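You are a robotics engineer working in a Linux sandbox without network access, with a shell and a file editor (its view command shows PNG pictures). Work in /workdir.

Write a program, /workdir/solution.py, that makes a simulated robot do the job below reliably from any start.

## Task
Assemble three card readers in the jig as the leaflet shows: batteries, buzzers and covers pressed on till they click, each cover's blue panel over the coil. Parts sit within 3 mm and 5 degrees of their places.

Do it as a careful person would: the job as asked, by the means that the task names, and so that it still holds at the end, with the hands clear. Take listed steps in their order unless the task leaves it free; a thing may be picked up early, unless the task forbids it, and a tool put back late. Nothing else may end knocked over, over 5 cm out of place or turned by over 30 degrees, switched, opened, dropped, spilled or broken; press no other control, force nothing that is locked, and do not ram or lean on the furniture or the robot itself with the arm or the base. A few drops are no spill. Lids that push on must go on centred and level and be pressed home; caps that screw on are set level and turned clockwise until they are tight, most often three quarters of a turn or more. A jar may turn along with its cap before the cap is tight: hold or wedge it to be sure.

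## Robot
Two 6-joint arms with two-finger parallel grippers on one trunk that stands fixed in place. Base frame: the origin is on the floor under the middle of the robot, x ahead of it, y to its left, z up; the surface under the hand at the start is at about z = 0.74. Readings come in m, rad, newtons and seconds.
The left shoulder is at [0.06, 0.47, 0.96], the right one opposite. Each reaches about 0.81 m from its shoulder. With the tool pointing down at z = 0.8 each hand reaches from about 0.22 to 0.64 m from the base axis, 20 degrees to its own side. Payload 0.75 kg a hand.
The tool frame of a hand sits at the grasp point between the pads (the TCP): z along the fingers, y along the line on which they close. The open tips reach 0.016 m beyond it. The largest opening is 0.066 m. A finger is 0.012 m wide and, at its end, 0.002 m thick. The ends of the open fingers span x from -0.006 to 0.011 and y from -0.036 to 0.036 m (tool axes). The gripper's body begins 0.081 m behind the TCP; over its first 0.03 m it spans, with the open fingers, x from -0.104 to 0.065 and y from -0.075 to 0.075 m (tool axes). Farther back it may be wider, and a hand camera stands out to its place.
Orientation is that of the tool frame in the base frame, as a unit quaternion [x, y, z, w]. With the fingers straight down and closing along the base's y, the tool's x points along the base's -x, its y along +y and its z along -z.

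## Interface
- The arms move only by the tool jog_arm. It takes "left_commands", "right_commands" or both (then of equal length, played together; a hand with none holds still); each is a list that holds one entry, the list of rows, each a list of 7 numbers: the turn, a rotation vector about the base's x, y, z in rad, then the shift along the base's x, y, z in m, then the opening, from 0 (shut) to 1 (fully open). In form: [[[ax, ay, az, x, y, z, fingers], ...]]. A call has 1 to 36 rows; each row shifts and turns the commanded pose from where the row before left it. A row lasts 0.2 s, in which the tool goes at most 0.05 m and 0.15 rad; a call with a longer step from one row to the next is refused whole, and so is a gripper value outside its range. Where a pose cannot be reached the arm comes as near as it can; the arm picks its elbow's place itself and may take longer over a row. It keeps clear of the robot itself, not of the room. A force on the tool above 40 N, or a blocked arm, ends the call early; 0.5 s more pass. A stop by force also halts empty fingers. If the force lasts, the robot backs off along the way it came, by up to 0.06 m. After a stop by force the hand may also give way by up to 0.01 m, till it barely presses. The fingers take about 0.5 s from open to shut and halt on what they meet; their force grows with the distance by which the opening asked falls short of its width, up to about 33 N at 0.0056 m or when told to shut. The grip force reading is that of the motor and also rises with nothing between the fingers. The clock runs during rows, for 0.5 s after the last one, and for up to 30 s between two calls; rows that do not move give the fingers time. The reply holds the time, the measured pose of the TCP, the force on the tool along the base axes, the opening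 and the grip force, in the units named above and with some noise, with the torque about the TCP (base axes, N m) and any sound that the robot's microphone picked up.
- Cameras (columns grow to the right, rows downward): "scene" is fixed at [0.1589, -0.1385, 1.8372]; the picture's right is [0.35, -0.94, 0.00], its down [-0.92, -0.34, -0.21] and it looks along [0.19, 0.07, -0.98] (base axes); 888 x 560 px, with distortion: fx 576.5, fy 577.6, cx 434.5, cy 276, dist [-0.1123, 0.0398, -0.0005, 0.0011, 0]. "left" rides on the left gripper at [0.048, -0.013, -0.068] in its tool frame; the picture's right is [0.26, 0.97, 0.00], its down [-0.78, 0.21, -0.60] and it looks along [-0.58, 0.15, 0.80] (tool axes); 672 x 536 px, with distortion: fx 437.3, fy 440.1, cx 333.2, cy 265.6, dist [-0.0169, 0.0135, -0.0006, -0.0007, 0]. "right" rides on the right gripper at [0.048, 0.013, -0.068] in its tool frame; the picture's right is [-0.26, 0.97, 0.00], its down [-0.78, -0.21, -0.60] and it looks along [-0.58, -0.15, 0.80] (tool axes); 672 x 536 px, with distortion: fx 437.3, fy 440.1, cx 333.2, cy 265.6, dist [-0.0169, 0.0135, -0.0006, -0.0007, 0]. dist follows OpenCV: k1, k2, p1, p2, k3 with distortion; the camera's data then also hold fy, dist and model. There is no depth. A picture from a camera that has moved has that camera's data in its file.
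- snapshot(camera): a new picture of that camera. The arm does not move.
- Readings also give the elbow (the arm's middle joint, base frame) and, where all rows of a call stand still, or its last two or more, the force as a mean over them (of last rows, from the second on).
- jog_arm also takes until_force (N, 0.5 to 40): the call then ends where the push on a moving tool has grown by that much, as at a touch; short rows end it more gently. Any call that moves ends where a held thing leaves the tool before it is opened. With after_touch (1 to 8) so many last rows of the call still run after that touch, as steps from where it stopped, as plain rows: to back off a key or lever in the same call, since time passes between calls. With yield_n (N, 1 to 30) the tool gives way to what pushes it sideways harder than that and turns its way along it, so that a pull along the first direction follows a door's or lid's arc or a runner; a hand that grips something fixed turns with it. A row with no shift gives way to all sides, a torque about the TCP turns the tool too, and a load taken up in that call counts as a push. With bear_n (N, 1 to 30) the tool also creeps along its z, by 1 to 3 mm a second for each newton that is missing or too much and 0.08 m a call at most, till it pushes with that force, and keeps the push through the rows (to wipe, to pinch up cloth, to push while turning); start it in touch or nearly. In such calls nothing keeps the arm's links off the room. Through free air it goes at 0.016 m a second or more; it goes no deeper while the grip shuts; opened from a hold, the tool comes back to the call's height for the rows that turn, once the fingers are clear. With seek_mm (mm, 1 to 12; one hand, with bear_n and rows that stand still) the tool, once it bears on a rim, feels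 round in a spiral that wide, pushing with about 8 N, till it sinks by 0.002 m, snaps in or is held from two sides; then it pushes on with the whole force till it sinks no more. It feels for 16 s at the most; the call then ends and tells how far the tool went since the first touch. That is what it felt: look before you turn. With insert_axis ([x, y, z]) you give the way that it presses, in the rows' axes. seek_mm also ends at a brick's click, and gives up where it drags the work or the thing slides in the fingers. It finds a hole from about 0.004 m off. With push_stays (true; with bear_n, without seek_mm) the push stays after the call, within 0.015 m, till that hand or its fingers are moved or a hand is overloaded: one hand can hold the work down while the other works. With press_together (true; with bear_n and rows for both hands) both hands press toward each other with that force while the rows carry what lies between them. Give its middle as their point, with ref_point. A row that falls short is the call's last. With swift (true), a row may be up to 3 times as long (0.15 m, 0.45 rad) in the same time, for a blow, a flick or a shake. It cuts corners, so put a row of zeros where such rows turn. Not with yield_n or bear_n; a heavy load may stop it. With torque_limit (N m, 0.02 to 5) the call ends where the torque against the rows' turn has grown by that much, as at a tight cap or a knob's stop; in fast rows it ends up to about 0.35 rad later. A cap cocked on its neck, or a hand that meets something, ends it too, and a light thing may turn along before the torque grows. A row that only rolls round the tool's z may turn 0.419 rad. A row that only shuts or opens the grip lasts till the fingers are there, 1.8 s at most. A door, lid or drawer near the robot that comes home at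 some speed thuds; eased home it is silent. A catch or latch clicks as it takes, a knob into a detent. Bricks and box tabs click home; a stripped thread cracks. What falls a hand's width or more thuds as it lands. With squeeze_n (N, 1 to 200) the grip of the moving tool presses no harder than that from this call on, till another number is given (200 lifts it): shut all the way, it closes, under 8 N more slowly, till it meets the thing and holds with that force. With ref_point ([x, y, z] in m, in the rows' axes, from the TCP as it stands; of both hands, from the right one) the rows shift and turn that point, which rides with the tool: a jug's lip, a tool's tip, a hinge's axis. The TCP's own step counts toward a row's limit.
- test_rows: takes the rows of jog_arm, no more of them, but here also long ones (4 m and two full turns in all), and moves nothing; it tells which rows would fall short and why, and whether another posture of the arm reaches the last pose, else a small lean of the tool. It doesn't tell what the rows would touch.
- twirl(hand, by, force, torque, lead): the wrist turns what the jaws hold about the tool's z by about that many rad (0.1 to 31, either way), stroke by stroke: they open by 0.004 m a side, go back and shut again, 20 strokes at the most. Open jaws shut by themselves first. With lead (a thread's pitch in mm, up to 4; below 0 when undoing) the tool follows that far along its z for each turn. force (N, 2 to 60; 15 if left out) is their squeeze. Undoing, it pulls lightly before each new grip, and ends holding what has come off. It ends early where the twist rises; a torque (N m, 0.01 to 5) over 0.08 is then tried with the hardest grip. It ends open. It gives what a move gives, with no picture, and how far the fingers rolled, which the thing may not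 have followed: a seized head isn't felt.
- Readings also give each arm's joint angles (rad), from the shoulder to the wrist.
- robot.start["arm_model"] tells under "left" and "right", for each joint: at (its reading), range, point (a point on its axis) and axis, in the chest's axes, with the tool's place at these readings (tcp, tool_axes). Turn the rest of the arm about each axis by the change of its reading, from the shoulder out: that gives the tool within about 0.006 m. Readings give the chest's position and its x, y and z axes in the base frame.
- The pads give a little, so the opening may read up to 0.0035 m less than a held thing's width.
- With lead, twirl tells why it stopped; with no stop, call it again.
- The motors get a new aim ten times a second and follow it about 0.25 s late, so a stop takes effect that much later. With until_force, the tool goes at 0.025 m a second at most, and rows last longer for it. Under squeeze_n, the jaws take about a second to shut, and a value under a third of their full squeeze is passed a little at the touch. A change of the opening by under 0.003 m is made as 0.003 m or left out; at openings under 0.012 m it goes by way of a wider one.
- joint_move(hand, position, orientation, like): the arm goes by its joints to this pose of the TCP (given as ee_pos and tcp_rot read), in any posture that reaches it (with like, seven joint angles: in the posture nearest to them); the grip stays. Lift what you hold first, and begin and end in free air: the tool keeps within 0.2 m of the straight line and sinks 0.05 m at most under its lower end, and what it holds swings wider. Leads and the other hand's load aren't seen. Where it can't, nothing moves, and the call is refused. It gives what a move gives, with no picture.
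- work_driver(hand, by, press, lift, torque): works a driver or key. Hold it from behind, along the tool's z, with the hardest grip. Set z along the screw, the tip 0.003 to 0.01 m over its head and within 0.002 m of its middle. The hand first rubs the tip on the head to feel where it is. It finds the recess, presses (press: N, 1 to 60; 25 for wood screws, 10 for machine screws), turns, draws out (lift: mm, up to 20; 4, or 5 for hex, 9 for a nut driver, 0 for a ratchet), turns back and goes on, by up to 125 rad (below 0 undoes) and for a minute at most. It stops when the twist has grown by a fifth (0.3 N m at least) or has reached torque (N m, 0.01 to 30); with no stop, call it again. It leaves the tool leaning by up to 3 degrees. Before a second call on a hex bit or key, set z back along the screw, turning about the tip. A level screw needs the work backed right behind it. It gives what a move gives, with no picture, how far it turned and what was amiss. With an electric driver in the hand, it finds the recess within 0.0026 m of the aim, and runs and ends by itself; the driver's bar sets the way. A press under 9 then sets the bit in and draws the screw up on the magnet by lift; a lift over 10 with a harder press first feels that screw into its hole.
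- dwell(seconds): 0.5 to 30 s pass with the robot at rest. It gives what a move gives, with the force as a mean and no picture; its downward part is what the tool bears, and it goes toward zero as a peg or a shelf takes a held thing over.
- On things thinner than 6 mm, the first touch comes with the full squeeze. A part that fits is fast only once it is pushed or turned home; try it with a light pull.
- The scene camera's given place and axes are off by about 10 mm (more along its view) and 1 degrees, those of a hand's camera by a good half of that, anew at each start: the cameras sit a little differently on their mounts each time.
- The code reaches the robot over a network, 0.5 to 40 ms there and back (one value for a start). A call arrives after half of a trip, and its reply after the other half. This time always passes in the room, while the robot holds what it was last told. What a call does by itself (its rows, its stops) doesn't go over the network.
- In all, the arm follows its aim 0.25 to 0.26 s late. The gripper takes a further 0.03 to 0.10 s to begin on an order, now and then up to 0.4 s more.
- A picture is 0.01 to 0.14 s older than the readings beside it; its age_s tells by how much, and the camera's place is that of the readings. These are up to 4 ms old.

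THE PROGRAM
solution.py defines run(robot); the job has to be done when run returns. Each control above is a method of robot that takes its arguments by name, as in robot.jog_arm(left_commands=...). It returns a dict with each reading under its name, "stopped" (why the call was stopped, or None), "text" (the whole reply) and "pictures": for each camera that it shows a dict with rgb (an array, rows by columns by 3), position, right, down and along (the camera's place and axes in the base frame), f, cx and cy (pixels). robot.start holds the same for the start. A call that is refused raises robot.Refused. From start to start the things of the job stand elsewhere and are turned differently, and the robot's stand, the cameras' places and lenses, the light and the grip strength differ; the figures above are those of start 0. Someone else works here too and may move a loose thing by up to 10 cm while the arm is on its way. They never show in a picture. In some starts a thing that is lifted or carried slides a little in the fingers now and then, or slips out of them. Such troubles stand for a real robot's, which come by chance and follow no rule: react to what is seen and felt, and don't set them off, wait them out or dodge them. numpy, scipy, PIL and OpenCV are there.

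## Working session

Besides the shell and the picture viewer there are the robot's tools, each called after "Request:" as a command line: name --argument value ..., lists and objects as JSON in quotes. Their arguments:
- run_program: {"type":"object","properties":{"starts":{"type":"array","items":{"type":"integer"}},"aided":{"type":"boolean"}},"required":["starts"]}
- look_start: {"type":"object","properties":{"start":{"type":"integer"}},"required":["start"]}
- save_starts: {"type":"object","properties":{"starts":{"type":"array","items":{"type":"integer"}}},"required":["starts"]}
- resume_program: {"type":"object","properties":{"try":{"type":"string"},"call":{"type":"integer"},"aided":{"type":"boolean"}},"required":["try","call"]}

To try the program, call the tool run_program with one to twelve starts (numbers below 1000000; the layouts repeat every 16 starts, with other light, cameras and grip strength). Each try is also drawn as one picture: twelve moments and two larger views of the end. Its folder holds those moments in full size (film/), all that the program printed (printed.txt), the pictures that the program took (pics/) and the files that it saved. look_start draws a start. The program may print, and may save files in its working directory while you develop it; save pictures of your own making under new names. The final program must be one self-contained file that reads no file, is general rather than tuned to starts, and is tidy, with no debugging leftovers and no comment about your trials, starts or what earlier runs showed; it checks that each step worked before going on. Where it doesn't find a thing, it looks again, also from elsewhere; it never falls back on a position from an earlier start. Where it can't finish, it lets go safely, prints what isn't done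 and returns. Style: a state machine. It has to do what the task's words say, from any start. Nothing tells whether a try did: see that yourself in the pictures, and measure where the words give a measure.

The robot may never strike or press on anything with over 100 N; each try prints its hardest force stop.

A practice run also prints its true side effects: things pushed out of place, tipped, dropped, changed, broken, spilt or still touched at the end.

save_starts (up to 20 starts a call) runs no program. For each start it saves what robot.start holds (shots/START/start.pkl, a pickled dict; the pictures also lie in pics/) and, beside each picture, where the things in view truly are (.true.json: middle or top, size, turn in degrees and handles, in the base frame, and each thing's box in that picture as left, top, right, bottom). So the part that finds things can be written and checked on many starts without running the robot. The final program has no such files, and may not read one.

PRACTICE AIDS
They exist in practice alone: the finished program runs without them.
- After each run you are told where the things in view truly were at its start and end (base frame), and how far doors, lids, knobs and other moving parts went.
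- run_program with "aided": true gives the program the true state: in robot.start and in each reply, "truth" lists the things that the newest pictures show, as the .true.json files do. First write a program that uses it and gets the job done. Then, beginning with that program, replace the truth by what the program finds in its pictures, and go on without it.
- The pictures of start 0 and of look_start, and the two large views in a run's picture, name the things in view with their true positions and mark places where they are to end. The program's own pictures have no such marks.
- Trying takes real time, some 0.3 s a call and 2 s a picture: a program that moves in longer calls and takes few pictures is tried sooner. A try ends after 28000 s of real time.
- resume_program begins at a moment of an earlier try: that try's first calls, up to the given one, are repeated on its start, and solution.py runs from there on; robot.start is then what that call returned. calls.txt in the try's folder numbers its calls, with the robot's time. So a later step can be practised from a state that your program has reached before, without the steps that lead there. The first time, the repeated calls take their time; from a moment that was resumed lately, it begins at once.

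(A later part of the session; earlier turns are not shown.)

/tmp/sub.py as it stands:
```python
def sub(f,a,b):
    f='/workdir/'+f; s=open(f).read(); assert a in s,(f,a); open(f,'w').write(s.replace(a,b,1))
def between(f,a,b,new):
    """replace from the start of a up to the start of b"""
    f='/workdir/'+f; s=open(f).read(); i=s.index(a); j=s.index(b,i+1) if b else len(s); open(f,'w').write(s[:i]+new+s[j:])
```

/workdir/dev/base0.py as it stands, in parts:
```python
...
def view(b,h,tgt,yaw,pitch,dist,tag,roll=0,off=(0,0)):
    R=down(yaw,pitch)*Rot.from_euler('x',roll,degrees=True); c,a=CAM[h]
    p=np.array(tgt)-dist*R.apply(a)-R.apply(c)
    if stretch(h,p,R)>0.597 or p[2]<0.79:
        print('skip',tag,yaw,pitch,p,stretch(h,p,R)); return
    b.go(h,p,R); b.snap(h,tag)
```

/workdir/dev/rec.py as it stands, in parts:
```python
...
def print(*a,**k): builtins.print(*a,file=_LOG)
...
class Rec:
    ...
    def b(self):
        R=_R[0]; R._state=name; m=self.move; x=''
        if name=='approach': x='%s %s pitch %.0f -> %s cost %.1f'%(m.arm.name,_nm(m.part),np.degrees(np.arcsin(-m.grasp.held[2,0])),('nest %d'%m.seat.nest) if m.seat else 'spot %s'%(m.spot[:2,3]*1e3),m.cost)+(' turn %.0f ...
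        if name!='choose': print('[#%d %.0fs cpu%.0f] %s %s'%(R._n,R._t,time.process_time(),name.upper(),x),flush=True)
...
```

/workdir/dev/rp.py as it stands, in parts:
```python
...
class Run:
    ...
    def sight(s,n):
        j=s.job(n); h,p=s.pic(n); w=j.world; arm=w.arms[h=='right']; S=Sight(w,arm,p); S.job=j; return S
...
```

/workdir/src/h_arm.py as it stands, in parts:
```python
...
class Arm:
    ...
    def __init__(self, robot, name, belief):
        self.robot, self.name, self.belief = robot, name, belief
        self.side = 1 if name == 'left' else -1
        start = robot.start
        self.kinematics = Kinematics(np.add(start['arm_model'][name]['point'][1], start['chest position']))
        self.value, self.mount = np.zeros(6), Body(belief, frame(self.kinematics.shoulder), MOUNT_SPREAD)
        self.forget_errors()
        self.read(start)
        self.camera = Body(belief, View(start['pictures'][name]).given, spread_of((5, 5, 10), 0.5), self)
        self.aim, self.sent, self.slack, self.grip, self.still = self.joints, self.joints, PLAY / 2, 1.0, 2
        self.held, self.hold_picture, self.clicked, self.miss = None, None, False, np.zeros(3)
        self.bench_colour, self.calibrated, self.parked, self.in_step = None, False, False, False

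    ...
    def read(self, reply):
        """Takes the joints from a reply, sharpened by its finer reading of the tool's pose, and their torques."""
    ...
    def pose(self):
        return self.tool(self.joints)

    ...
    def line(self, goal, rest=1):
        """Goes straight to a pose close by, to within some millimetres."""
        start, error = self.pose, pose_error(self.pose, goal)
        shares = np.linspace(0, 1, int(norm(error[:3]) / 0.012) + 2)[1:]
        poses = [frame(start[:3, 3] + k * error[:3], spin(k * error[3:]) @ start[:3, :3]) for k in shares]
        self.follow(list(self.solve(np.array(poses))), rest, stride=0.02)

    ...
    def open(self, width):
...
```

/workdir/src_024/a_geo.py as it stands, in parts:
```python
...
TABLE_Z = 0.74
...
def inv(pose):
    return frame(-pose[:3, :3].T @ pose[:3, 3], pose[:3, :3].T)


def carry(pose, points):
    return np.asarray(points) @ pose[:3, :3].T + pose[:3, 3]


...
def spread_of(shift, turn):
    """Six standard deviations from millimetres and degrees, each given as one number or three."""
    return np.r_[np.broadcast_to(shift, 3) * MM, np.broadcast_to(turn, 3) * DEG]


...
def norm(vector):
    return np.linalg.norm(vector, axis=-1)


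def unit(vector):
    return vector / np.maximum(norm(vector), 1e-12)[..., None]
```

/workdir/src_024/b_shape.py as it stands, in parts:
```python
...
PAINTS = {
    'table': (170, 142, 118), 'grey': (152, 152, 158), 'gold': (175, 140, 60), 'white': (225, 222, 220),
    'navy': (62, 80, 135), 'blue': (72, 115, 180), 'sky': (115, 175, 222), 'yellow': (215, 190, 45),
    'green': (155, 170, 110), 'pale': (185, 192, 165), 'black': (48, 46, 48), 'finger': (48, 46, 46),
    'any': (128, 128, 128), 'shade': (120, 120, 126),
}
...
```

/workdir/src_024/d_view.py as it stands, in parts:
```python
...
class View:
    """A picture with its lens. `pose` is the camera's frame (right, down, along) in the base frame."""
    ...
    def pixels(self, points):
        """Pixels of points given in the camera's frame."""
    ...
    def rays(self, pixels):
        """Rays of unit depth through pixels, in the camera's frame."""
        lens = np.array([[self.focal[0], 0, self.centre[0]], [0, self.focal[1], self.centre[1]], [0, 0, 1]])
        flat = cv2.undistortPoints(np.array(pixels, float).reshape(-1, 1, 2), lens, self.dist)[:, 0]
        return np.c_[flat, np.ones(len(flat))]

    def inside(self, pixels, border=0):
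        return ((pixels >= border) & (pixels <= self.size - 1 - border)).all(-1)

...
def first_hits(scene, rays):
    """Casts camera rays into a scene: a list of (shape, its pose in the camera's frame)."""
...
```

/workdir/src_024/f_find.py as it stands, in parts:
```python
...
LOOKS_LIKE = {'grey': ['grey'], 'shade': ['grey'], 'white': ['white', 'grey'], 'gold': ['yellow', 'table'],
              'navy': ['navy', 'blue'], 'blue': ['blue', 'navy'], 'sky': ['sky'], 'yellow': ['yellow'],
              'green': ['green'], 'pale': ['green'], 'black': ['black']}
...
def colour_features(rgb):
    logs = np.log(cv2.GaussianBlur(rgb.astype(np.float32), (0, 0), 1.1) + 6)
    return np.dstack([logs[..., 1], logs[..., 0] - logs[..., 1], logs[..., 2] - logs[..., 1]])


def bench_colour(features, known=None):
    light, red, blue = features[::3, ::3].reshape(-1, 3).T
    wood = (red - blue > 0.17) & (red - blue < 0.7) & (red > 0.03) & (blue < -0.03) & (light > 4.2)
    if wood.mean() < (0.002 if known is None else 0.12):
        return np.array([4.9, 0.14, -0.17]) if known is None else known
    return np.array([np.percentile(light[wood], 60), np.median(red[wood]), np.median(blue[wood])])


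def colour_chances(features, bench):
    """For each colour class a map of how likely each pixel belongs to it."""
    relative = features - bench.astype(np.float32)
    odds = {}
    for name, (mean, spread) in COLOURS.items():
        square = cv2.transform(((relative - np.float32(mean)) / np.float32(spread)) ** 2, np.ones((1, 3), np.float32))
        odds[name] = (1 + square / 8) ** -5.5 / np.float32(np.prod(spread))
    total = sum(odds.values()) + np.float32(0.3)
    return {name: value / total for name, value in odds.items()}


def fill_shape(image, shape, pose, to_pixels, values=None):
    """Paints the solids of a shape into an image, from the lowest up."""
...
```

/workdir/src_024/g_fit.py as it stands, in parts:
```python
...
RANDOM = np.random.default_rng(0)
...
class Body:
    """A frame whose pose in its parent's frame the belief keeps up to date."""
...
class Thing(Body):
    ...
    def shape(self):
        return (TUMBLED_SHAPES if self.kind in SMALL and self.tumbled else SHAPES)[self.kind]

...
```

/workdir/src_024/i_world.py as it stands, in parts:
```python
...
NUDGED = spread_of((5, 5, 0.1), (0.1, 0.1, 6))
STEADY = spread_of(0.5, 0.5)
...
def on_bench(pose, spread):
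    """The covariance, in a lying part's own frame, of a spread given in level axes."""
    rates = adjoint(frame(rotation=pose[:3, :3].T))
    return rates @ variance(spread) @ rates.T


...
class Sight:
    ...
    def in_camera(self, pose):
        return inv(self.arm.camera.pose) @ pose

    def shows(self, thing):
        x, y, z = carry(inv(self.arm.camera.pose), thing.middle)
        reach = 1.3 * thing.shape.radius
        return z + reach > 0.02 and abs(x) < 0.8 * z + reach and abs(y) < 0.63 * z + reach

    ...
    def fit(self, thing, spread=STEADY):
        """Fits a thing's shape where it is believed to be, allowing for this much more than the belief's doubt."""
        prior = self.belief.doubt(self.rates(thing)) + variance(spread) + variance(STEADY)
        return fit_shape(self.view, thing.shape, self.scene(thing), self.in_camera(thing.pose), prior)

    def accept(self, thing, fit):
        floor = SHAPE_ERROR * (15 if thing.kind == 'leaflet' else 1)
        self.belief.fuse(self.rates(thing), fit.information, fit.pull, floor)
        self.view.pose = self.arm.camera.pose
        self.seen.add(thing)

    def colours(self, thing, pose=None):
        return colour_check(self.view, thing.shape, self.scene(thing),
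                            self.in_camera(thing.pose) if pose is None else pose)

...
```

View /workdir/v/z9.png

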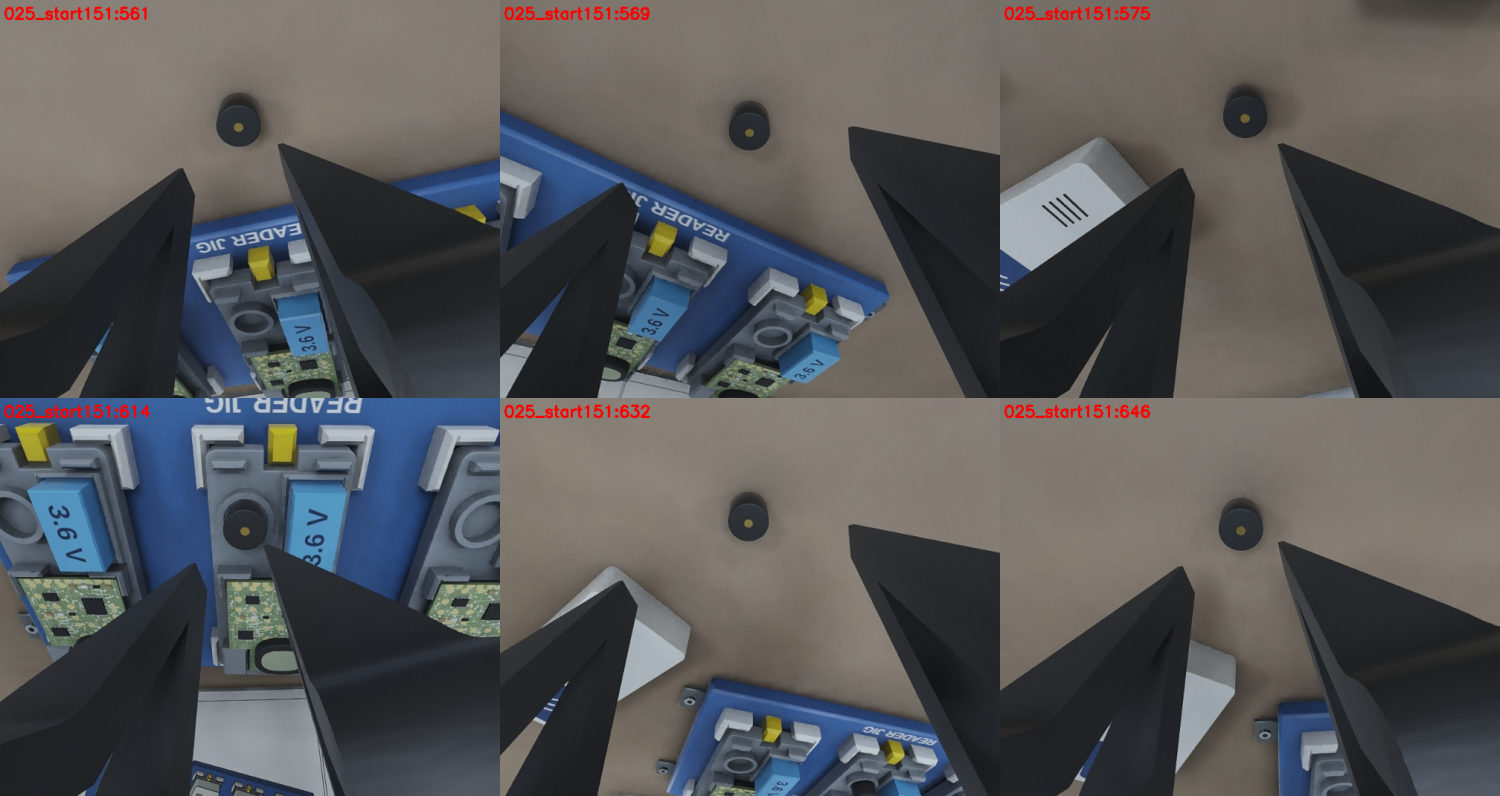

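```bash
cd /workdir && export OMP_NUM_THREADS=1 OPENBLAS_NUM_THREADS=1; cat > dev/m7.py <<'EOF'
exec(open('/workdir/dev/rp.py').read())
np.set_printoptions(precision=2,suppress=True,linewidth=220)
for a in sys.argv[2:]:
    r,n=a.split(':'); R=Run(r); S=R.sight(int(n)); eye=S.view.pose[:3,3]
    t=min([t for t in S.world.things if t.kind==sys.argv[1]],key=lambda t:norm(t.middle-eye))
    f=S.fit(t,on_bench(t.pose,NUDGED)); print(a,'merit %.2f'%f.merit,S.colours(t,f.pose),'bench',S.arm.bench_colour)
    m=fill_shape(np.zeros(S.view.rgb.shape[:2],np.uint8),t.shape,f.pose,S.view.pixels); m=cv2.erode(m,np.ones((5,5),np.uint8))>0
    rel=S.features[m]-S.arm.bench_colour
    print('   rel',np.percentile(rel,[10,50,90],axis=0).T.tolist() and np.round(np.percentile(rel,[10,50,90],axis=0).T,2).tolist(),'rgb',np.median(S.view.rgb[m],0),{k:round(float(v[m].mean()),2) for k,v in S.view.chances.items() if v[m].mean()>0.02})
EOF
python3 dev/m7.py buzzer 025_start151:561 025_start151:569 025_start151:575 025_start151:614 025_start151:646; cat dev/c4.py; ls dev
```

```text
025_start151:561 merit 0.98 (np.float64(1.0), np.float64(0.20709113852745548)) bench [ 4.46  0.08 -0.1 ]
   rel [[-0.54, -0.48, -0.31], [-0.17, -0.16, -0.04], [0.05, 0.18, 0.19]] rgb [43. 47. 52.] {'table': 0.11, 'grey': 0.66, 'yellow': 0.04, 'black': 0.19}
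025_start151:569 merit 0.98 (np.float64(1.0), np.float64(0.34485205403648567)) bench [ 4.46  0.08 -0.1 ]
   rel [[-0.63, -0.56, -0.41], [-0.18, -0.16, -0.05], [0.07, 0.18, 0.19]] rgb [39. 43. 47.] {'table': 0.08, 'grey': 0.55, 'yellow': 0.04, 'black': 0.32}
025_start151:575 merit 0.94 (np.float64(1.0), np.float64(0.44932957629034437)) bench [ 4.46  0.08 -0.1 ]
   rel [[-0.7, -0.64, -0.43], [-0.18, -0.16, -0.05], [0.05, 0.18, 0.19]] rgb [35. 39. 43.] {'table': 0.08, 'grey': 0.43, 'yellow': 0.04, 'black': 0.44}
025_start151:614 merit 0.96 (np.float64(0.9285714285714286), np.float64(0.21566802180037858)) bench [ 4.46  0.08 -0.1 ]
   rel [[-0.59, -0.54, -0.34], [-0.18, -0.17, -0.16], [0.17, 0.19, 0.21]] rgb [40. 44. 49.] {'grey': 0.75, 'yellow': 0.04, 'black': 0.18}
025_start151:646 merit 0.98 (np.float64(1.0), np.float64(0.203650202874063)) bench [ 4.46  0.08 -0.1 ]
   rel [[-0.54, -0.48, -0.34], [-0.17, -0.16, -0.05], [0.06, 0.18, 0.19]] rgb [43. 47. 51.] {'table': 0.08, 'grey': 0.69, 'yellow': 0.04, 'black': 0.18}
# detection rate on survey pictures against the truth
exec(open('/workdir/dev/rp.py').read())
from multiprocessing import Pool
import collections
def one(d):
    name=os.path.basename(d); R=Run(name); out=[]
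    for n in [n for n in R.snaps if R.by[n]['state']=='survey'][1:7]:
        S=R.sight(n); w=S.world; S.review(); T=[t for t in R.by[n]['reply'].get('truth',[]) if KIND.get(t['name']) in ORDER]
        for t in list(w.things):
            if t.loose: w.things.remove(t); w.belief.forget(t)
        w.lost=[]; un=S.unhidden([]); t0=time.process_time(); S.discover(); t0=time.process_time()-t0; used=set()
        for t in T:
            k=KIND[t['name']]; c=np.array(t['centre']); near=[th for th in w.things if th.kind==k and norm(th.middle[:2]-c[:2])<0.03]; used|=set(near)
            r=SHAPES[k].radius*0.7; p=carry(inv(S.view.pose),c+np.array([[r,0,0],[-r,0,0],[0,r,0],[0,-r,0],[0,0,0]])); px=S.view.pixels(p)
            if S.view.inside(px,3).all() and un[px[:,1].astype(int),px[:,0].astype(int)].all() and norm(p[4])<0.46: out.append((k,bool(near),name[4:],n))
        out+=[('false '+th.kind,True,name[4:],n) for th in w.things if th.loose and th not in used]+[('cpu',t0,0,0)]
    return out
ds=[d for p in('019','020','021') for d in sorted(glob.glob(f'/workdir/runs/{p}_*'))]
with Pool(2) as P: res=sum(P.map(one,ds,1),[])
D=collections.defaultdict(list)
for r in res: D[r[0]].append(r)
for k,v in sorted(D.items()): print(k,len(v),'%.2f'%np.mean([r[1] for r in v]),' '.join('%s:%d'%(r[2][5:],r[3]) for r in v if r[1] is False or k.startswith('false'))[:200])
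b1.py
b2.py
base0.py
base1.py
c1.py
c2.py
c3.py
c4.py
cal1.pkl
cal14.pkl
cal6.pkl
ch.pkl
col.py
d1.py
e1.py
e2.py
e3.py
e4.py
e5.py
edge.pkl
f1.py
f2.py
f3.py
f4.py
f5.py
f6.py
fing.pkl
fing2.pkl
j1.py
j2.py
j3.py
k1.py
k2.py
k3.py
k4.py
k5.py
k6.py
k7.py
kin0.py
l1.py
m1.py
m2.py
m3.py
m4.py
m5.py
m6.py
m7.py
meas_007_start1.pkl
meas_007_start8.pkl
mont.py
mot12.pkl
n1.py
n2.py
n3.py
n4.py
n5.py
p1.py
p2.py
parts.pkl
q1.py
q2.py
q3.py
q4.py
q5.py
q6.py
r1.py
r10.py
r2.py
r3.py
r4.py
r5.py
r6.py
r7.py
r8.py
r9.py
rec.py
rp.py
s1.py
s2.py
s3.py
s4.py
s5.py
sab.py
simarm.py
slides.py
slips.py
st.py
sub.py
t1.py
t5.py
tools.py
trial.py
u1.py
u2.py
u3.py
u4.py
u5.py
u6.py
u7.py
w1.py
x1.py
x2.py
x3.py
x4.py
x5.py
y1.py
z1.py
z10.py
z2.py
z3.py
z4.py
z5.py
z6.py
z7.py
z8.py
z9.py
```

```bash
cd /workdir && export OMP_NUM_THREADS=1 OPENBLAS_NUM_THREADS=1; sed -n 1,140p src/d_view.py; sed -n 1,40p src/b_shape.py; grep -n "def first_hits" -A28 src/b_shape.py
```

```text
# ------------------------------------------------------------------ vision

CONTRAST = np.array([[0.33, 0.34, 0.33], [0.9, 0.0, -0.9], [-0.6, 1.2, -0.6]], np.float32)


class View:
    """A picture with its lens. `pose` is the camera's frame (right, down, along) in the base frame."""

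    def __init__(self, picture):
        self.rgb = np.ascontiguousarray(picture['rgb'])
        self.size = np.array(self.rgb.shape[1::-1])
        self.focal = np.array([picture['f'], picture.get('fy', picture['f'])])
        self.centre = np.array([picture['cx'], picture['cy']])
        self.dist = np.array(picture.get('dist', np.zeros(5)), float)
        axes = np.array([picture['right'], picture['down'], picture['along']]).T
        self.given = frame(picture['position'], Rotation.from_matrix(axes).as_matrix())
        self.pose = self.given
        smooth = cv2.GaussianBlur(self.rgb.astype(np.float32), (0, 0), 0.7)
        self.tones = smooth @ CONTRAST.T * np.float32(130 / max(np.percentile(smooth[::4, ::4].mean(2), 70), 40))

    def pixels(self, points):
        """Pixels of points given in the camera's frame."""
        flat = np.clip(points[..., :2] / np.maximum(points[..., 2:], 1e-4), -1.3, 1.3)
        x, y = flat[..., 0], flat[..., 1]
        k1, k2, p1, p2, k3 = self.dist
        r2 = x * x + y * y
        gain = 1 + r2 * (k1 + r2 * (k2 + r2 * k3))
        bent = np.stack([x * gain + 2 * p1 * x * y + p2 * (r2 + 2 * x * x),
                         y * gain + p1 * (r2 + 2 * y * y) + 2 * p2 * x * y], -1)
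        return bent * self.focal + self.centre

    def rays(self, pixels):
        """Rays of unit depth through pixels, in the camera's frame."""
        lens = np.array([[self.focal[0], 0, self.centre[0]], [0, self.focal[1], self.centre[1]], [0, 0, 1]])
        flat = cv2.undistortPoints(np.array(pixels, float).reshape(-1, 1, 2), lens, self.dist)[:, 0]
        return np.c_[flat, np.ones(len(flat))]

    def inside(self, pixels, border=0):
        return ((pixels >= border) & (pixels <= self.size - 1 - border)).all(-1)

    def on_plane(self, pixels, z):
        rays = self.rays(pixels) @ self.pose[:3, :3].T
        return self.pose[:3, 3] + rays * ((z - self.pose[2, 3]) / np.minimum(rays[:, 2], -1e-3))[:, None]


def first_hits(scene, rays):
    """Casts camera rays into a scene: a list of (shape, its pose in the camera's frame)."""
    depth, paint = np.full(len(rays), np.inf), np.zeros(len(rays), int)
    normal, owner = np.zeros((len(rays), 3)), np.full(len(rays), -1)
    for number, (shape, pose) in enumerate(scene):
        d, p, n = shape.cast(inv(pose)[:3, 3], rays @ pose[:3, :3])
        closer = d < depth
        depth[closer], paint[closer], owner[closer] = d[closer], p[closer], number
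        normal[closer] = n[closer] @ pose[:3, :3].T
    return depth, paint, normal, owner


class Outline:
    """Points on the visible edges of one shape of a scene, with the change of tone expected across each."""

    def __init__(self, view, scene, number, pitch=6.0, margin=5.0):
        shape, pose = scene[number]
        eye = inv(pose)[:3, 3]
        distance = max(norm(np.clip(eye, shape.low, shape.high) - eye), 0.05)
        edge, fraction = shape.outline(eye, pitch * distance / view.focal[0])
        points, tangents = shape.along(edge, fraction)
        seen = carry(pose, points)
        keep = (seen[:, 2] > 0.015) & view.inside(view.pixels(seen), 4)
        edge, fraction, points, tangents, seen = (a[keep] for a in (edge, fraction, points, tangents, seen))
        across = np.c_[self.normals(view, pose, points, tangents) / view.focal, np.zeros(len(points))]
        rays = seen / seen[:, 2:]
        hits = first_hits(scene, np.vstack([rays - 0.6 * across, rays + 0.6 * across]))
        depth, paint, normal, owner = (a.reshape(2, len(points), *a.shape[1:]) for a in hits)
        up = view.pose[2, :3]
        normal[owner < 0] = up
        tone = PAINT_RGB[paint] * (0.74 + 0.26 * (normal @ up))[..., None]
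        with np.errstate(invalid='ignore'):
            drop = np.nan_to_num(depth - depth.min(0), posinf=1.0)
        tone *= np.where(drop > 0.002, 0.88, 1.0)[..., None]
        change = (tone[1] - tone[0]) @ CONTRAST.T
        slack = 0.0006 + 0.006 * seen[:, 2]
        keep = (depth.min(0) > seen[:, 2] - 2 * slack) & (norm(change) > 8)
        keep &= ((owner == number) & (np.abs(depth - seen[:, 2]) < 2 * slack)).any(0)
        others = [item for k, item in enumerate(scene) if k != number]
        if others and margin:
            for offset in ((1, 0), (-1, 0), (0, 1), (0, -1)):
                near = first_hits(others, rays[keep] + np.r_[margin * np.array(offset) / view.focal, 0])[0]
                keep[keep] = near > seen[keep, 2] - 0.004
        self.edge, self.fraction = edge[keep], fraction[keep]
        self.points, self.tangents, self.change = points[keep], tangents[keep], change[keep]
        self.open_air = (owner < 0).any(0)[keep]

    @staticmethod
    def normals(view, pose, points, tangents):
        way = unit(view.pixels(carry(pose, points + 1e-4 * tangents)) - view.pixels(carry(pose, points)))
        return np.c_[way[:, 1], -way[:, 0]]

    def responses(self, view, pose, reach):
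        """How well the picture shows each edge at whole pixel offsets across it."""
        pixels = view.pixels(carry(pose, self.points))
        normals = self.normals(view, pose, self.points, self.tangents)
        offsets = np.arange(-reach - 2, reach + 3)
        grid = pixels[:, None] + offsets[:, None] * normals[:, None]
        sideways = np.c_[-normals[:, 1], normals[:, 0]][:, None]
        profile = sum(cv2.remap(view.tones, (grid + k * sideways).astype(np.float32), None, cv2.INTER_LINEAR,
                                borderMode=cv2.BORDER_REPLICATE) for k in (-1.5, 0, 1.5)) / 3
        slope = (profile[:, 2:] - profile[:, :-2]) / 2
        agreement = (slope * unit(self.change)[:, None]).sum(-1)
        response = np.maximum(agreement, 0) * np.sqrt(np.maximum(agreement, 0) / (norm(slope) + 1e-6))
        return pixels, normals, response

    def match(self, view, pose, reach):
        """The nearest fitting edge of the picture for each point: pixels, normals and weights."""
        if len(self.points) == 0:
            return np.zeros((0, 2)), np.zeros((0, 2)), np.zeros(0)
        pixels, normals, response = self.responses(view, pose, reach)
        before, here, after = response[:, :-2], response[:, 1:-1], response[:, 2:]
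        offsets = np.arange(-reach, reach + 1)
        expected = np.clip(0.22 * norm(self.change), 4, 25)[:, None]
        merit = np.minimum(here / expected, 1 + 0.15 * here / expected) * ((here >= before) & (here > after))
        best = (merit * np.exp(-0.5 * (offsets / (0.8 * reach)) ** 2)).argmax(1)
        rows = np.arange(len(best))
        a, b, c = before[rows, best], here[rows, best], after[rows, best]
        offset = offsets[best] + np.clip(0.5 * (a - c) / np.minimum(a - 2 * b + c, -1e-6), -0.5, 0.5)
        weight = np.clip((b - 1.5) / 8, 0, 1) * np.clip(merit[rows, best] * 2 - 0.3, 0, 1)
        return pixels + offset[:, None] * normals, normals, weight


def edge_terms(view, pose, points, found, normals):
    """Distances in pixels from projected points to their edges, and their rates for a step in the shape's frame."""
    seen = carry(pose, points)
    miss = ((view.pixels(seen) - found) * normals).sum(1)
    pull = normals * view.focal / seen[:, 2:]
    pull = np.c_[pull, -(pull * seen[:, :2]).sum(1) / seen[:, 2]] @ pose[:3, :3]
    return miss, np.c_[pull, np.cross(points, pull)]


# ------------------------------------------------------------------ shapes

PAINTS = {
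    'table': (170, 142, 118), 'grey': (152, 152, 158), 'gold': (175, 140, 60), 'white': (225, 222, 220),
    'navy': (62, 80, 135), 'blue': (72, 115, 180), 'sky': (115, 175, 222), 'yellow': (215, 190, 45),
    'green': (155, 170, 110), 'pale': (185, 192, 165), 'black': (48, 46, 48), 'finger': (48, 46, 46),
    'any': (128, 128, 128), 'shade': (120, 120, 126),
}
PAINT_INDEX = {name: i for i, name in enumerate(PAINTS)}
PAINT_RGB = np.array(list(PAINTS.values()), float)


def rect(x0, x1, y0, y1):
    return np.array([[x0, y0], [x1, y0], [x1, y1], [x0, y1]], float)


def rounded(x0, x1, y0, y1, radius, steps=4):
    centres = rect(x0 + radius, x1 - radius, y0 + radius, y1 - radius)
    angles = np.pi * (1 + np.arange(4)[:, None] / 2 + np.linspace(0, 0.5, steps + 1))
    return (centres[:, None] + radius * np.stack([np.cos(angles), np.sin(angles)], -1)).reshape(-1, 2)


def circle(x, y, radius, steps=24):
    angles = np.arange(steps) * 2 * np.pi / steps
    return np.c_[x + radius * np.cos(angles), y + radius * np.sin(angles)]


class Shape:
    """A union of convex prisms, given in mm, with the edges that a camera can see."""

    def __init__(self):
        self.planes, self.paints, self.edges, self.sides, self.corners = [], [], [], [], []

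    def prism(self, paint, outline, z0, z1, top=None, edges=True, flat=False):
        count = len(outline)
        low = np.c_[outline, np.full(count, z0)] * MM
        high = np.c_[outline if top is None else top, np.full(count, z1)] * MM
        low_next, high_next = np.roll(low, -1, 0), np.roll(high, -1, 0)
        walls = unit(np.cross(low_next - low + high_next - high, high - low))
```

```bash
cd /workdir && export OMP_NUM_THREADS=1 OPENBLAS_NUM_THREADS=1; cat > dev/c5.py <<'EOF'
# labelled colour samples for all runs
exec(open('/workdir/dev/rp.py').read())
from multiprocessing import Pool
def one(d):
    name=os.path.basename(d); out=[]
    try: R=Run(name)
    except Exception: return out
    pick=[n for n in R.snaps if R.by[n]['state'] in('survey','take_bearings')][1:5]+[n for n in R.snaps if R.by[n]['state']=='approach'][::2]+[n for n in R.snaps if R.by[n]['state']=='inspect'][1::3]
    for n in pick:
        try:
            S=R.sight(n); w=S.world
            for t in sorted(w.things,key=lambda t:-t.shape.radius):
                if t.kind!='leaflet' and S.shows(t) and not isinstance(t.parent,Arm):
                    f=S.fit(t,on_bench(t.pose,NUDGED*.3) if t.loose else STEADY)
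                    if f and f.merit>0.6: S.accept(t,f)
        except Exception as e: continue
        px=np.dstack(np.meshgrid(np.arange(4,668,4),np.arange(4,532,4))); rays=S.view.rays(px.reshape(-1,2))
        th=[t for t in w.things if S.shows(t)]
        depth,paint,normal,owner=first_hits([(t.shape,S.in_camera(t.pose)) for t in th]+[(S.fingers,inv(S.arm.camera.value))],rays)
        up=normal@S.view.pose[2,:3]; lab=((owner+1)*100+paint*2+(up>0.7)).reshape(px.shape[:2]).astype(np.float32)
        k=np.ones((3,3),np.uint8); inner=(cv2.erode(lab,k)==cv2.dilate(lab,k)).ravel(); F=S.features[px[...,1],px[...,0]].reshape(-1,3); lab=lab.ravel()
        for L in np.unique(lab[inner]):
            m=inner&(lab==L); i=np.flatnonzero(m)[0]; o=owner[i]
            if o<0: kind='table'
            elif o==len(th): kind='finger'
            elif th[o] in S.seen: kind=th[o].kind
            else: continue
            if m.sum()>=3: out.append(dict(run=name,n=n,arm=S.arm.name,kind=kind,paint=list(PAINTS)[paint[i]],top=bool(up[i]>0.7),count=int(m.sum()),dist=float(np.median(depth[m])),bench=S.arm.bench_colour,F=F[m][RANDOM.permutation(m.sum())[:40]],med=np.median(F[m],0),down=float(np.median((unit(rays[m])@S.view.pose[2,:3])))))
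    return out
ds=[d for p in sys.argv[2:] for d in sorted(glob.glob(f'/workdir/runs/{p}'))]
with Pool(2) as P: res=sum(P.map(one,ds,1),[])
pickle.dump(res,open(sys.argv[1],'wb')); print(len(ds),len(res))
EOF
time timeout 570 python3 dev/c5.py dev/colA.pkl '025*' '024*' '023*' '022*'
```

```text
48 9963
real	3m39.732s
user	7m0.295s
sys	0m6.216s
```

```bash
cd /workdir && export OMP_NUM_THREADS=1 OPENBLAS_NUM_THREADS=1; (nohup python3 dev/c5.py dev/colB.pkl '021*' '020*' '019*' '018*' > /tmp/c5.log 2>&1 &) ; cat > dev/c6.py <<'EOF'
import pickle,numpy as np,collections
np.set_printoptions(precision=2,suppress=True,linewidth=220,floatmode='fixed')
res=pickle.load(open('/workdir/dev/colA.pkl','rb'))
keys=[('jig','blue'),('jig','white'),('chassis','grey'),('board','green'),('battery','sky'),('buzzer','black'),('cover','white'),('cover','navy'),('finger','finger')]
runs=sorted({(r['run'],r['arm']) for r in res})
by=collections.defaultdict(list)
for r in res: by[r['run'],r['arm']].append(r)
rows=[]
for k in runs:
    if k[1]!='right': continue
    v=by[k]; b=np.median([r['bench'] for r in v],0); line=[]
    for kind,p in keys:
        x=[r['med'][0]-r['bench'][0] for r in v if r['kind']==kind and r['paint']==p and (r['top'] or kind=='finger')]
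        line.append(np.median(x) if x else np.nan)
    x=[r['med'][0]-r['bench'][0] for r in v if r['kind']=='buzzer' and r['paint']=='black' and r['top']]
    rows.append((b[0],k[0][9:],b,np.array(line),max(x) if x else np.nan))
print([k[0][:3]+k[1][:2] for k in keys])
for r in sorted(rows,key=lambda r:r[0]): print(r[1],r[2],r[3],'%.2f'%r[4])
EOF
python3 dev/c6.py
```

```text
['jigbl', 'jigwh', 'chagr', 'boagr', 'batsk', 'buzbl', 'covwh', 'covna', 'finfi']
151 [ 4.46  0.08 -0.10] [-0.10  0.79  0.18  0.47  0.54 -0.63  0.79 -0.18 -0.75] -0.51
143 [ 4.74  0.10 -0.14] [-0.38  0.47 -0.10  0.20  0.21 -0.87  0.43 -0.48 -1.06] -0.36
138 [ 4.75  0.14 -0.19] [-0.26  0.51 -0.01  0.34  0.18 -0.83  0.48 -0.44 -0.89] -0.83
130 [ 4.75  0.14 -0.21] [-0.33  0.56 -0.36  0.11  0.15 -0.82  0.46 -0.41 -0.99] -0.77
114 [ 4.76  0.17 -0.21] [-0.25  0.48  0.11  0.35  0.24 -0.51  0.47 -0.38 -0.98] -0.48
135 [ 4.79  0.10 -0.09] [-0.39  0.45 -0.09  0.26  0.27 -0.81  0.49 -0.45 -0.96] -0.74
123 [ 4.80  0.13 -0.14] [-0.40  0.49 -0.14  0.18  0.13 -0.84  0.49 -0.39 -0.98] -0.57
125 [ 4.82  0.08 -0.14] [-0.37  0.54 -0.05  0.12  0.19 -0.78  0.42 -0.50 -0.99] -0.56
149 [ 4.82  0.12 -0.16] [-0.34  0.44 -0.10  0.15  0.14 -0.80  0.43 -0.46 -1.00] -0.74
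156 [ 4.82  0.13 -0.20] [-0.39  0.45 -0.13  0.14  0.21 -0.85  0.47 -0.46 -1.06] -0.57
147 [ 4.82  0.19 -0.19] [-0.41   nan -0.21  0.06  0.17 -0.73  0.44 -0.46 -1.01] -0.73
155 [ 4.82  0.13 -0.15] [-0.46  0.48 -0.13  0.13  0.17 -0.73  0.40 -0.47 -1.03] -0.48
157 [ 4.83  0.19 -0.20] [-0.40  0.52 -0.06  0.22  0.20 -0.76  0.44 -0.55 -1.05] -0.60
120 [ 4.84  0.14 -0.20] [-0.52  0.44 -0.18  0.09  0.12 -0.84  0.48 -0.47 -1.03] -0.69
133 [ 4.85  0.14 -0.18] [-0.23  0.49 -0.08  0.23  0.16 -0.80  0.46 -0.49 -0.99] -0.76
122 [ 4.86  0.15 -0.20] [-0.32  0.46 -0.05  0.18  0.19 -0.79  0.47 -0.47 -1.04] -0.67
134 [ 4.87  0.11 -0.18] [-0.41  0.51 -0.13  0.20  0.19 -0.78  0.43 -0.49 -1.04] -0.61
141 [ 4.87  0.14 -0.20] [-0.40  0.49 -0.05  0.15  0.21 -0.77  0.50 -0.46 -1.01] -0.64
126 [ 4.87  0.10 -0.09] [-0.41  0.40 -0.15  0.12  0.15 -0.75  0.42 -0.47 -1.07] -0.44
119 [ 4.91  0.15 -0.16] [-0.42  0.40 -0.20  0.16  0.21 -0.85  0.42 -0.51 -1.01] -0.52
158 [ 4.91  0.13 -0.19] [-0.36  0.41 -0.15  0.17  0.16 -0.68  0.43 -0.54 -1.05] -0.58
112 [ 4.91  0.11 -0.15] [-0.44  0.51 -0.20  0.07  0.20 -0.83  0.47 -0.48 -0.98] -0.50
154 [ 4.91  0.16 -0.18] [-0.48  0.47 -0.31  0.27  0.16 -0.88  0.43 -0.49 -0.98] -0.86
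124 [ 4.92  0.11 -0.13] [-0.38  0.48 -0.14  0.21  0.19 -0.83  0.41 -0.50 -0.99] -0.67
129 [ 4.92  0.16 -0.18] [-0.32  0.28  0.07  0.08   nan -0.68  0.42 -0.34 -1.05] -0.55
118 [ 4.92  0.12 -0.12] [-0.34  0.41 -0.13  0.19  0.14 -0.88  0.40 -0.45 -1.07] -0.78
152 [ 4.92  0.13 -0.21] [-0.53   nan -0.26  0.05  0.18 -0.74  0.34 -0.52 -1.01] -0.61
144 [ 4.92  0.10 -0.11] [-0.35  0.43 -0.06  0.26  0.24 -0.82  0.45 -0.48 -0.96] -0.69
150 [ 4.92  0.18 -0.24] [-0.35  0.41 -0.10  0.12  0.11 -0.81  0.39 -0.42 -1.06] -0.56
127 [ 4.92  0.12 -0.19] [-0.41  0.42 -0.08  0.15  0.16 -0.84  0.39 -0.53 -1.06] -0.36
146 [ 4.93  0.09 -0.12] [-0.35   nan  0.01  0.06  0.17 -0.74  0.41 -0.44 -1.08] -0.59
140 [ 4.95  0.12 -0.14] [-0.43  0.51 -0.18  0.16  0.17 -0.82  0.41 -0.51 -0.99] -0.52
117 [ 4.96  0.14 -0.13] [-0.35  0.40 -0.19  0.18  0.14 -0.85  0.38 -0.49 -1.13] -0.81
132 [ 4.96  0.19 -0.22] [-0.37  0.42 -0.10  0.09  0.08 -0.89  0.36 -0.47 -1.06] -0.64
132 [ 4.96  0.20 -0.23] [-0.23  0.36  0.00  0.17  0.07 -0.54  0.41 -0.48 -1.07] -0.54
121 [ 4.96  0.15 -0.14] [-0.33  0.44 -0.18  0.11  0.14 -0.76  0.42 -0.47 -1.02] -0.50
145 [ 4.96  0.12 -0.17] [-0.39   nan -0.37  0.13  0.12 -0.88  0.41 -0.32 -1.07] -0.80
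148 [ 4.97  0.14 -0.17] [-0.34  0.37 -0.08  0.12  0.16 -0.78  0.39 -0.49 -1.01] -0.57
136 [ 4.99  0.13 -0.21] [-0.44   nan -0.07  0.16  0.19 -0.81  0.39 -0.42 -1.04] -0.79
115 [ 5.00  0.13 -0.15] [-0.34   nan   nan   nan  0.19   nan  0.42 -0.43 -1.04] nan
113 [ 5.00  0.11 -0.13] [-0.51  0.51 -0.26  0.11  0.13 -0.79  0.47 -0.49 -1.04] -0.42
139 [ 5.02  0.07 -0.13] [-0.29  0.38 -0.08  0.22  0.20 -0.81  0.38 -0.38 -0.93] -0.42
128 [ 5.04  0.09 -0.15] [-0.43   nan -0.18  0.12  0.10 -0.87  0.35 -0.50 -1.02] -0.75
142 [ 5.05  0.12 -0.17] [-0.40  0.27 -0.19  0.12  0.14 -0.80  0.37 -0.46 -0.98] -0.74
137 [ 5.05  0.10 -0.13] [-0.44   nan -0.17  0.09  0.14 -0.72  0.39 -0.50 -1.02] -0.62
116 [ 5.07  0.10 -0.13] [-0.33  0.30 -0.09  0.05  0.09 -0.76  0.36 -0.43 -1.07] -0.55
153 [ 5.07  0.13 -0.18] [-0.40  0.32 -0.41  0.10  0.09 -0.82  0.30 -0.46 -0.99] -0.61
131 [ 5.08  0.09 -0.13] [-0.35  0.36 -0.05  0.10  0.14 -0.92  0.35 -0.42 -0.94] -0.88
```

```bash
cd /workdir && export OMP_NUM_THREADS=1 OPENBLAS_NUM_THREADS=1; cat > dev/c7.py <<'EOF'
exec(open('/workdir/dev/rp.py').read())
np.set_printoptions(precision=2,suppress=True,linewidth=220,floatmode='fixed')
import collections
res=pickle.load(open('/workdir/dev/colA.pkl','rb'))
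tab=collections.defaultdict(list)
for r in res:
    if r['kind']=='table' and r['count']>5000 and r['down']<-0.6: tab[r['run'],r['arm']].append(r['med'])
def first(picture):
    view=View(picture); F=colour_features(view.rgb)
    px=view.pixels(carry(inv(view.pose),np.stack(np.meshgrid(np.linspace(.25,.6,50),np.linspace(-.5,.5,100),TABLE_Z),-1).reshape(-1,3)))
    c,r=np.round(px[view.inside(px)]).astype(int).T; s=F[r,c]; s=s[s[:,0]>np.percentile(s[:,0],80)-0.5]
    w=s[:,1]-s[:,2]; a,b=np.percentile(w,[55,85]); return np.median(s[(w>=a)&(w<=b)],0),len(s),F
def bench2(features,known):
    samples=features[::3,::3].reshape(-1,3)
    for _ in range(2):
        wood=samples[(np.abs(samples-known)<[0.6,0.06,0.07]).all(1)]
        if len(wood)>0.12*len(samples): known=np.r_[np.percentile(wood[:,0],60),np.median(wood[:,1:],0)]
    return known
D=[]
for (run,arm),v in sorted(tab.items()):
    R=Run(run); b,n,F=first(R.start['pictures'][arm]); ref=np.median(v,0); b2=bench2(F,b); old=bench_colour(F)
    D.append(np.r_[b-ref,b2-ref,old-ref,ref[1]-ref[2]])
    if np.abs(b-ref)[1:].max()>0.04 or run.endswith('151'): print(run,arm,n,ref,b-ref,b2-ref,old-ref)
D=np.array(D); print(D.mean(0),D.std(0),D.min(0),D.max(0),sep='\n')
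EOF
python3 dev/c7.py
```

```text
025_start151 left 1730 [ 4.83  0.06 -0.06] [ 0.03  0.01 -0.02] [ 0.04  0.01 -0.02] [-0.14  0.02 -0.04]
025_start151 right 1635 [ 4.78  0.05 -0.06] [-0.00  0.01 -0.02] [ 0.02  0.01 -0.01] [-0.27  0.03 -0.04]
[ 0.01  0.01 -0.01  0.02  0.01 -0.01  0.02  0.01 -0.01  0.28]
[0.07 0.00 0.01 0.06 0.00 0.01 0.07 0.01 0.01 0.07]
[-0.17 -0.00 -0.04 -0.15 -0.00 -0.03 -0.27 -0.00 -0.04  0.11]
[0.22 0.02 0.00 0.22 0.02 0.00 0.20 0.03 0.00 0.42]
```

```bash
cd /workdir && export OMP_NUM_THREADS=1 OPENBLAS_NUM_THREADS=1; python3 - <<'EOF'
exec(open('dev/sub.py').read())
between('src/f_find.py','def bench_colour(','def colour_chances','''def first_bench_colour(view):
    """The bench's colour under any colour cast: of what shows on its plane, it is most, and warmer than the rest."""
    plane = np.stack(np.meshgrid(np.linspace(0.25, 0.6, 50), np.linspace(-0.5, 0.5, 100), TABLE_Z), -1).reshape(-1, 3)
    pixels = view.pixels(carry(inv(view.pose), plane))
    columns, rows = np.round(pixels[view.inside(pixels)]).astype(int).T
    samples = colour_features(view.rgb)[rows, columns]
    samples = samples[samples[:, 0] > np.percentile(samples[:, 0], 80) - 0.5]
    order = np.argsort(samples[:, 1] - samples[:, 2])
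    return np.median(samples[order[int(0.55 * len(order)):int(0.85 * len(order)) + 1]], 0)


def bench_colour(features, known):
    """The bench's colour in this picture if enough of it shows, else the known one."""
    samples = features[::3, ::3].reshape(-1, 3)
    wood = samples[(np.abs(samples - known) < [0.6, 0.07, 0.08]).all(1)]
    if len(wood) < 0.12 * len(samples):
        return known
    return np.r_[np.percentile(wood[:, 0], 60), np.median(wood[:, 1:], 0)]


''')
sub('src/h_arm.py','''        self.camera = Body(belief, View(start['pictures'][name]).given, spread_of((5, 5, 10), 0.5), self)
''','''        view = View(start['pictures'][name])
        self.camera = Body(belief, view.given, spread_of((5, 5, 10), 0.5), self)
''')
sub('src/h_arm.py','''        self.bench_colour, self.calibrated, self.parked, self.in_step = None, False, False, False''','''        self.bench_colour, self.calibrated, self.parked, self.in_step = first_bench_colour(view), False, False, False''')
EOF
cat /tmp/c5.log; cat > dev/c8.py <<'EOF'
exec(open('/workdir/dev/rp.py').read())
np.set_printoptions(precision=2,suppress=True,linewidth=220,floatmode='fixed')
import collections
res=pickle.load(open('/workdir/dev/colA.pkl','rb'))+(pickle.load(open('/workdir/dev/colB.pkl','rb')) if os.path.exists('/workdir/dev/colB.pkl') else [])
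G=collections.defaultdict(list)
for r in res:
    if r['run'].endswith('151') : continue
    if r['kind'] in('finger',) or r['count']<10: continue
    ch=colour_chances(r['F'][None].astype(np.float32),r['bench']); cl=LOOKS_LIKE.get(r['paint'],['table'])
    G[r['kind'],r['paint'],r['top'],r['dist']<0.2].append((sum(ch[c].mean() for c in cl),r['med']-r['bench'],r['run'],r['n'],r['down']))
for k,v in sorted(G.items()):
    a=np.array([x[0] for x in v]); m=np.array([x[1] for x in v])
    if len(v)>15 and k[0]!='table': print(k,len(v),'agree',np.percentile(a,[1,5,20,50]),'light',np.percentile(m[:,0],[1,10,50,90,99]),'chroma',np.median(m[:,1:],0),m[:,1:].std(0))
v=G['buzzer','black',True,True]
for x in sorted(v,key=lambda x:x[0])[:14]: print('%.2f'%x[0],x[1],x[2],x[3],'%.2f'%x[4],Run(x[2]).by[x[3]]['state'])
EOF
python3 dev/c8.py
```

```text
('battery', 'sky', False, False) 66 agree [0.07 0.13 0.21 0.35] light [-0.82 -0.66 -0.52 -0.26 -0.06] chroma [-0.53  0.40] [0.06 0.03]
('battery', 'sky', False, True) 270 agree [0.03 0.09 0.20 0.32] light [-0.94 -0.65 -0.43 -0.16  0.02] chroma [-0.53  0.41] [0.08 0.03]
('battery', 'sky', True, False) 158 agree [0.64 0.84 0.93 0.96] light [0.03 0.09 0.17 0.24 0.33] chroma [-0.56  0.34] [0.08 0.04]
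('battery', 'sky', True, True) 340 agree [0.34 0.78 0.85 0.90] light [-0.08  0.06  0.17  0.30  0.40] chroma [-0.58  0.34] [0.09 0.04]
('board', 'black', False, True) 127 agree [0.94 0.97 0.98 0.99] light [-1.54 -1.39 -1.21 -1.06 -0.95] chroma [-0.15  0.09] [0.01 0.02]
('board', 'black', True, True) 342 agree [0.33 0.56 0.80 0.91] light [-1.17 -1.06 -0.86 -0.70 -0.51] chroma [-0.13  0.15] [0.01 0.02]
('board', 'green', True, False) 128 agree [0.92 0.94 0.96 0.98] light [0.12 0.17 0.26 0.33 0.36] chroma [-0.17 -0.07] [0.01 0.02]
('board', 'green', True, True) 503 agree [0.81 0.85 0.90 0.93] light [-0.09  0.02  0.17  0.30  0.38] chroma [-0.18 -0.10] [0.02 0.03]
('board', 'pale', True, False) 33 agree [0.72 0.80 0.90 0.94] light [0.15 0.20 0.29 0.33 0.35] chroma [-0.16  0.02] [0.01 0.01]
('board', 'pale', True, True) 341 agree [0.66 0.86 0.95 0.98] light [-0.05  0.06  0.19  0.34  0.42] chroma [-0.16 -0.01] [0.01 0.03]
('buzzer', 'black', False, False) 42 agree [0.96 0.97 0.97 0.98] light [-1.70 -1.61 -1.55 -1.38 -1.25] chroma [-0.06  0.09] [0.02 0.02]
('buzzer', 'black', False, True) 130 agree [0.85 0.91 0.97 0.99] light [-1.62 -1.51 -1.33 -0.94 -0.81] chroma [-0.06  0.09] [0.03 0.04]
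('buzzer', 'black', True, True) 220 agree [0.23 0.44 0.76 0.88] light [-1.06 -0.94 -0.82 -0.59 -0.48] chroma [-0.13  0.15] [0.01 0.01]
('chassis', 'gold', True, True) 29 agree [0.98 0.99 0.99 1.00] light [-0.37 -0.33 -0.10  0.13  0.32] chroma [ 0.03 -0.51] [0.01 0.02]
('chassis', 'grey', False, False) 51 agree [0.22 0.26 0.38 0.53] light [-0.94 -0.85 -0.68 -0.32 -0.23] chroma [-0.17  0.22] [0.02 0.03]
('chassis', 'grey', False, True) 549 agree [0.14 0.22 0.40 0.68] light [-0.91 -0.81 -0.54 -0.31 -0.08] chroma [-0.16  0.19] [0.02 0.03]
('chassis', 'grey', True, False) 108 agree [0.59 0.73 0.79 0.88] light [-0.58 -0.20  0.04  0.12  0.15] chroma [-0.15  0.18] [0.01 0.01]
('chassis', 'grey', True, True) 568 agree [0.50 0.66 0.80 0.88] light [-0.54 -0.32 -0.10  0.09  0.21] chroma [-0.15  0.17] [0.01 0.02]
('chassis', 'shade', True, False) 25 agree [0.29 0.35 0.41 0.55] light [-0.84 -0.73 -0.58 -0.13 -0.09] chroma [-0.15  0.18] [0.01 0.01]
('chassis', 'shade', True, True) 303 agree [0.27 0.41 0.60 0.77] light [-0.90 -0.68 -0.32 -0.14 -0.02] chroma [-0.15  0.18] [0.01 0.02]
('cover', 'navy', True, False) 122 agree [0.38 0.60 0.79 0.86] light [-0.59 -0.53 -0.44 -0.26 -0.04] chroma [-0.37  0.53] [0.05 0.06]
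('cover', 'navy', True, True) 269 agree [0.64 0.80 0.87 0.92] light [-0.81 -0.68 -0.49 -0.30 -0.16] chroma [-0.34  0.51] [0.04 0.05]
('cover', 'white', False, False) 130 agree [0.04 0.06 0.22 0.71] light [-0.32 -0.17  0.06  0.22  0.33] chroma [-0.09  0.10] [0.01 0.02]
('cover', 'white', False, True) 160 agree [0.03 0.07 0.22 0.75] light [-0.42 -0.26 -0.05  0.20  0.32] chroma [-0.09  0.10] [0.02 0.04]
('cover', 'white', True, False) 154 agree [0.96 0.97 0.99 0.99] light [0.27 0.33 0.43 0.51 0.61] chroma [-0.12  0.14] [0.01 0.02]
('cover', 'white', True, True) 312 agree [0.95 0.96 0.98 0.99] light [0.25 0.32 0.41 0.52 0.62] chroma [-0.12  0.13] [0.01 0.02]
('jig', 'blue', False, True) 72 agree [0.51 0.83 0.95 0.99] light [-1.05 -0.92 -0.73 -0.61 -0.29] chroma [-0.40  0.55] [0.08 0.06]
('jig', 'blue', True, False) 103 agree [0.81 0.85 0.90 0.94] light [-0.40 -0.30 -0.21 -0.14 -0.11] chroma [-0.50  0.53] [0.04 0.03]
('jig', 'blue', True, True) 345 agree [0.64 0.79 0.87 0.94] light [-0.74 -0.59 -0.40 -0.26 -0.15] chroma [-0.41  0.50] [0.05 0.04]
('jig', 'white', False, False) 29 agree [0.85 0.91 0.95 0.97] light [-0.24 -0.17  0.05  0.29  0.31] chroma [-0.12  0.16] [0.01 0.02]
('jig', 'white', False, True) 306 agree [0.45 0.65 0.83 0.95] light [-0.53 -0.33 -0.11  0.19  0.28] chroma [-0.12  0.16] [0.01 0.02]
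('jig', 'white', True, False) 84 agree [0.98 0.99 0.99 0.99] light [0.32 0.38 0.46 0.51 0.56] chroma [-0.12  0.15] [0.01 0.02]
('jig', 'white', True, True) 43 agree [0.91 0.95 0.97 0.99] light [0.25 0.35 0.42 0.53 0.65] chroma [-0.11  0.13] [0.01 0.02]
('jig', 'yellow', False, True) 61 agree [0.94 0.96 0.98 0.99] light [-0.56 -0.22 -0.04  0.10  0.26] chroma [ 0.01 -1.05] [0.01 0.16]
('jig', 'yellow', True, True) 118 agree [0.98 0.98 0.99 0.99] light [0.03 0.16 0.27 0.36 0.46] chroma [-0.02 -0.92] [0.02 0.20]
0.07 [-0.35 -0.13  0.15] 023_start131 455 -0.76 inspect
0.16 [-0.51 -0.15  0.19] 022_start115 174 -0.67 approach
0.22 [-0.52 -0.14  0.16] 023_start131 413 -0.62 approach
0.29 [-0.42 -0.11  0.13] 024_start139 375 -0.76 inspect
0.30 [-0.59 -0.15  0.18] 022_start115 174 -0.81 approach
0.31 [-0.54 -0.14  0.16] 022_start113 342 -0.62 approach
0.38 [-0.50 -0.11  0.14] 024_start141 535 -0.71 inspect
0.39 [-0.58 -0.15  0.17] 022_start112 844 -0.80 approach
0.40 [-0.56 -0.13  0.15] 023_start125 591 -0.78 inspect
0.42 [-0.48 -0.11  0.13] 022_start114 135 -0.82 approach
0.44 [-0.51 -0.11  0.14] 022_start114 135 -0.88 approach
0.44 [-0.55 -0.11  0.15] 023_start129 317 -0.80 approach
0.45 [-0.50 -0.11  0.13] 022_start121 172 -0.64 approach
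0.46 [-0.57 -0.12  0.14] 025_start148 190 -0.72 approach
```

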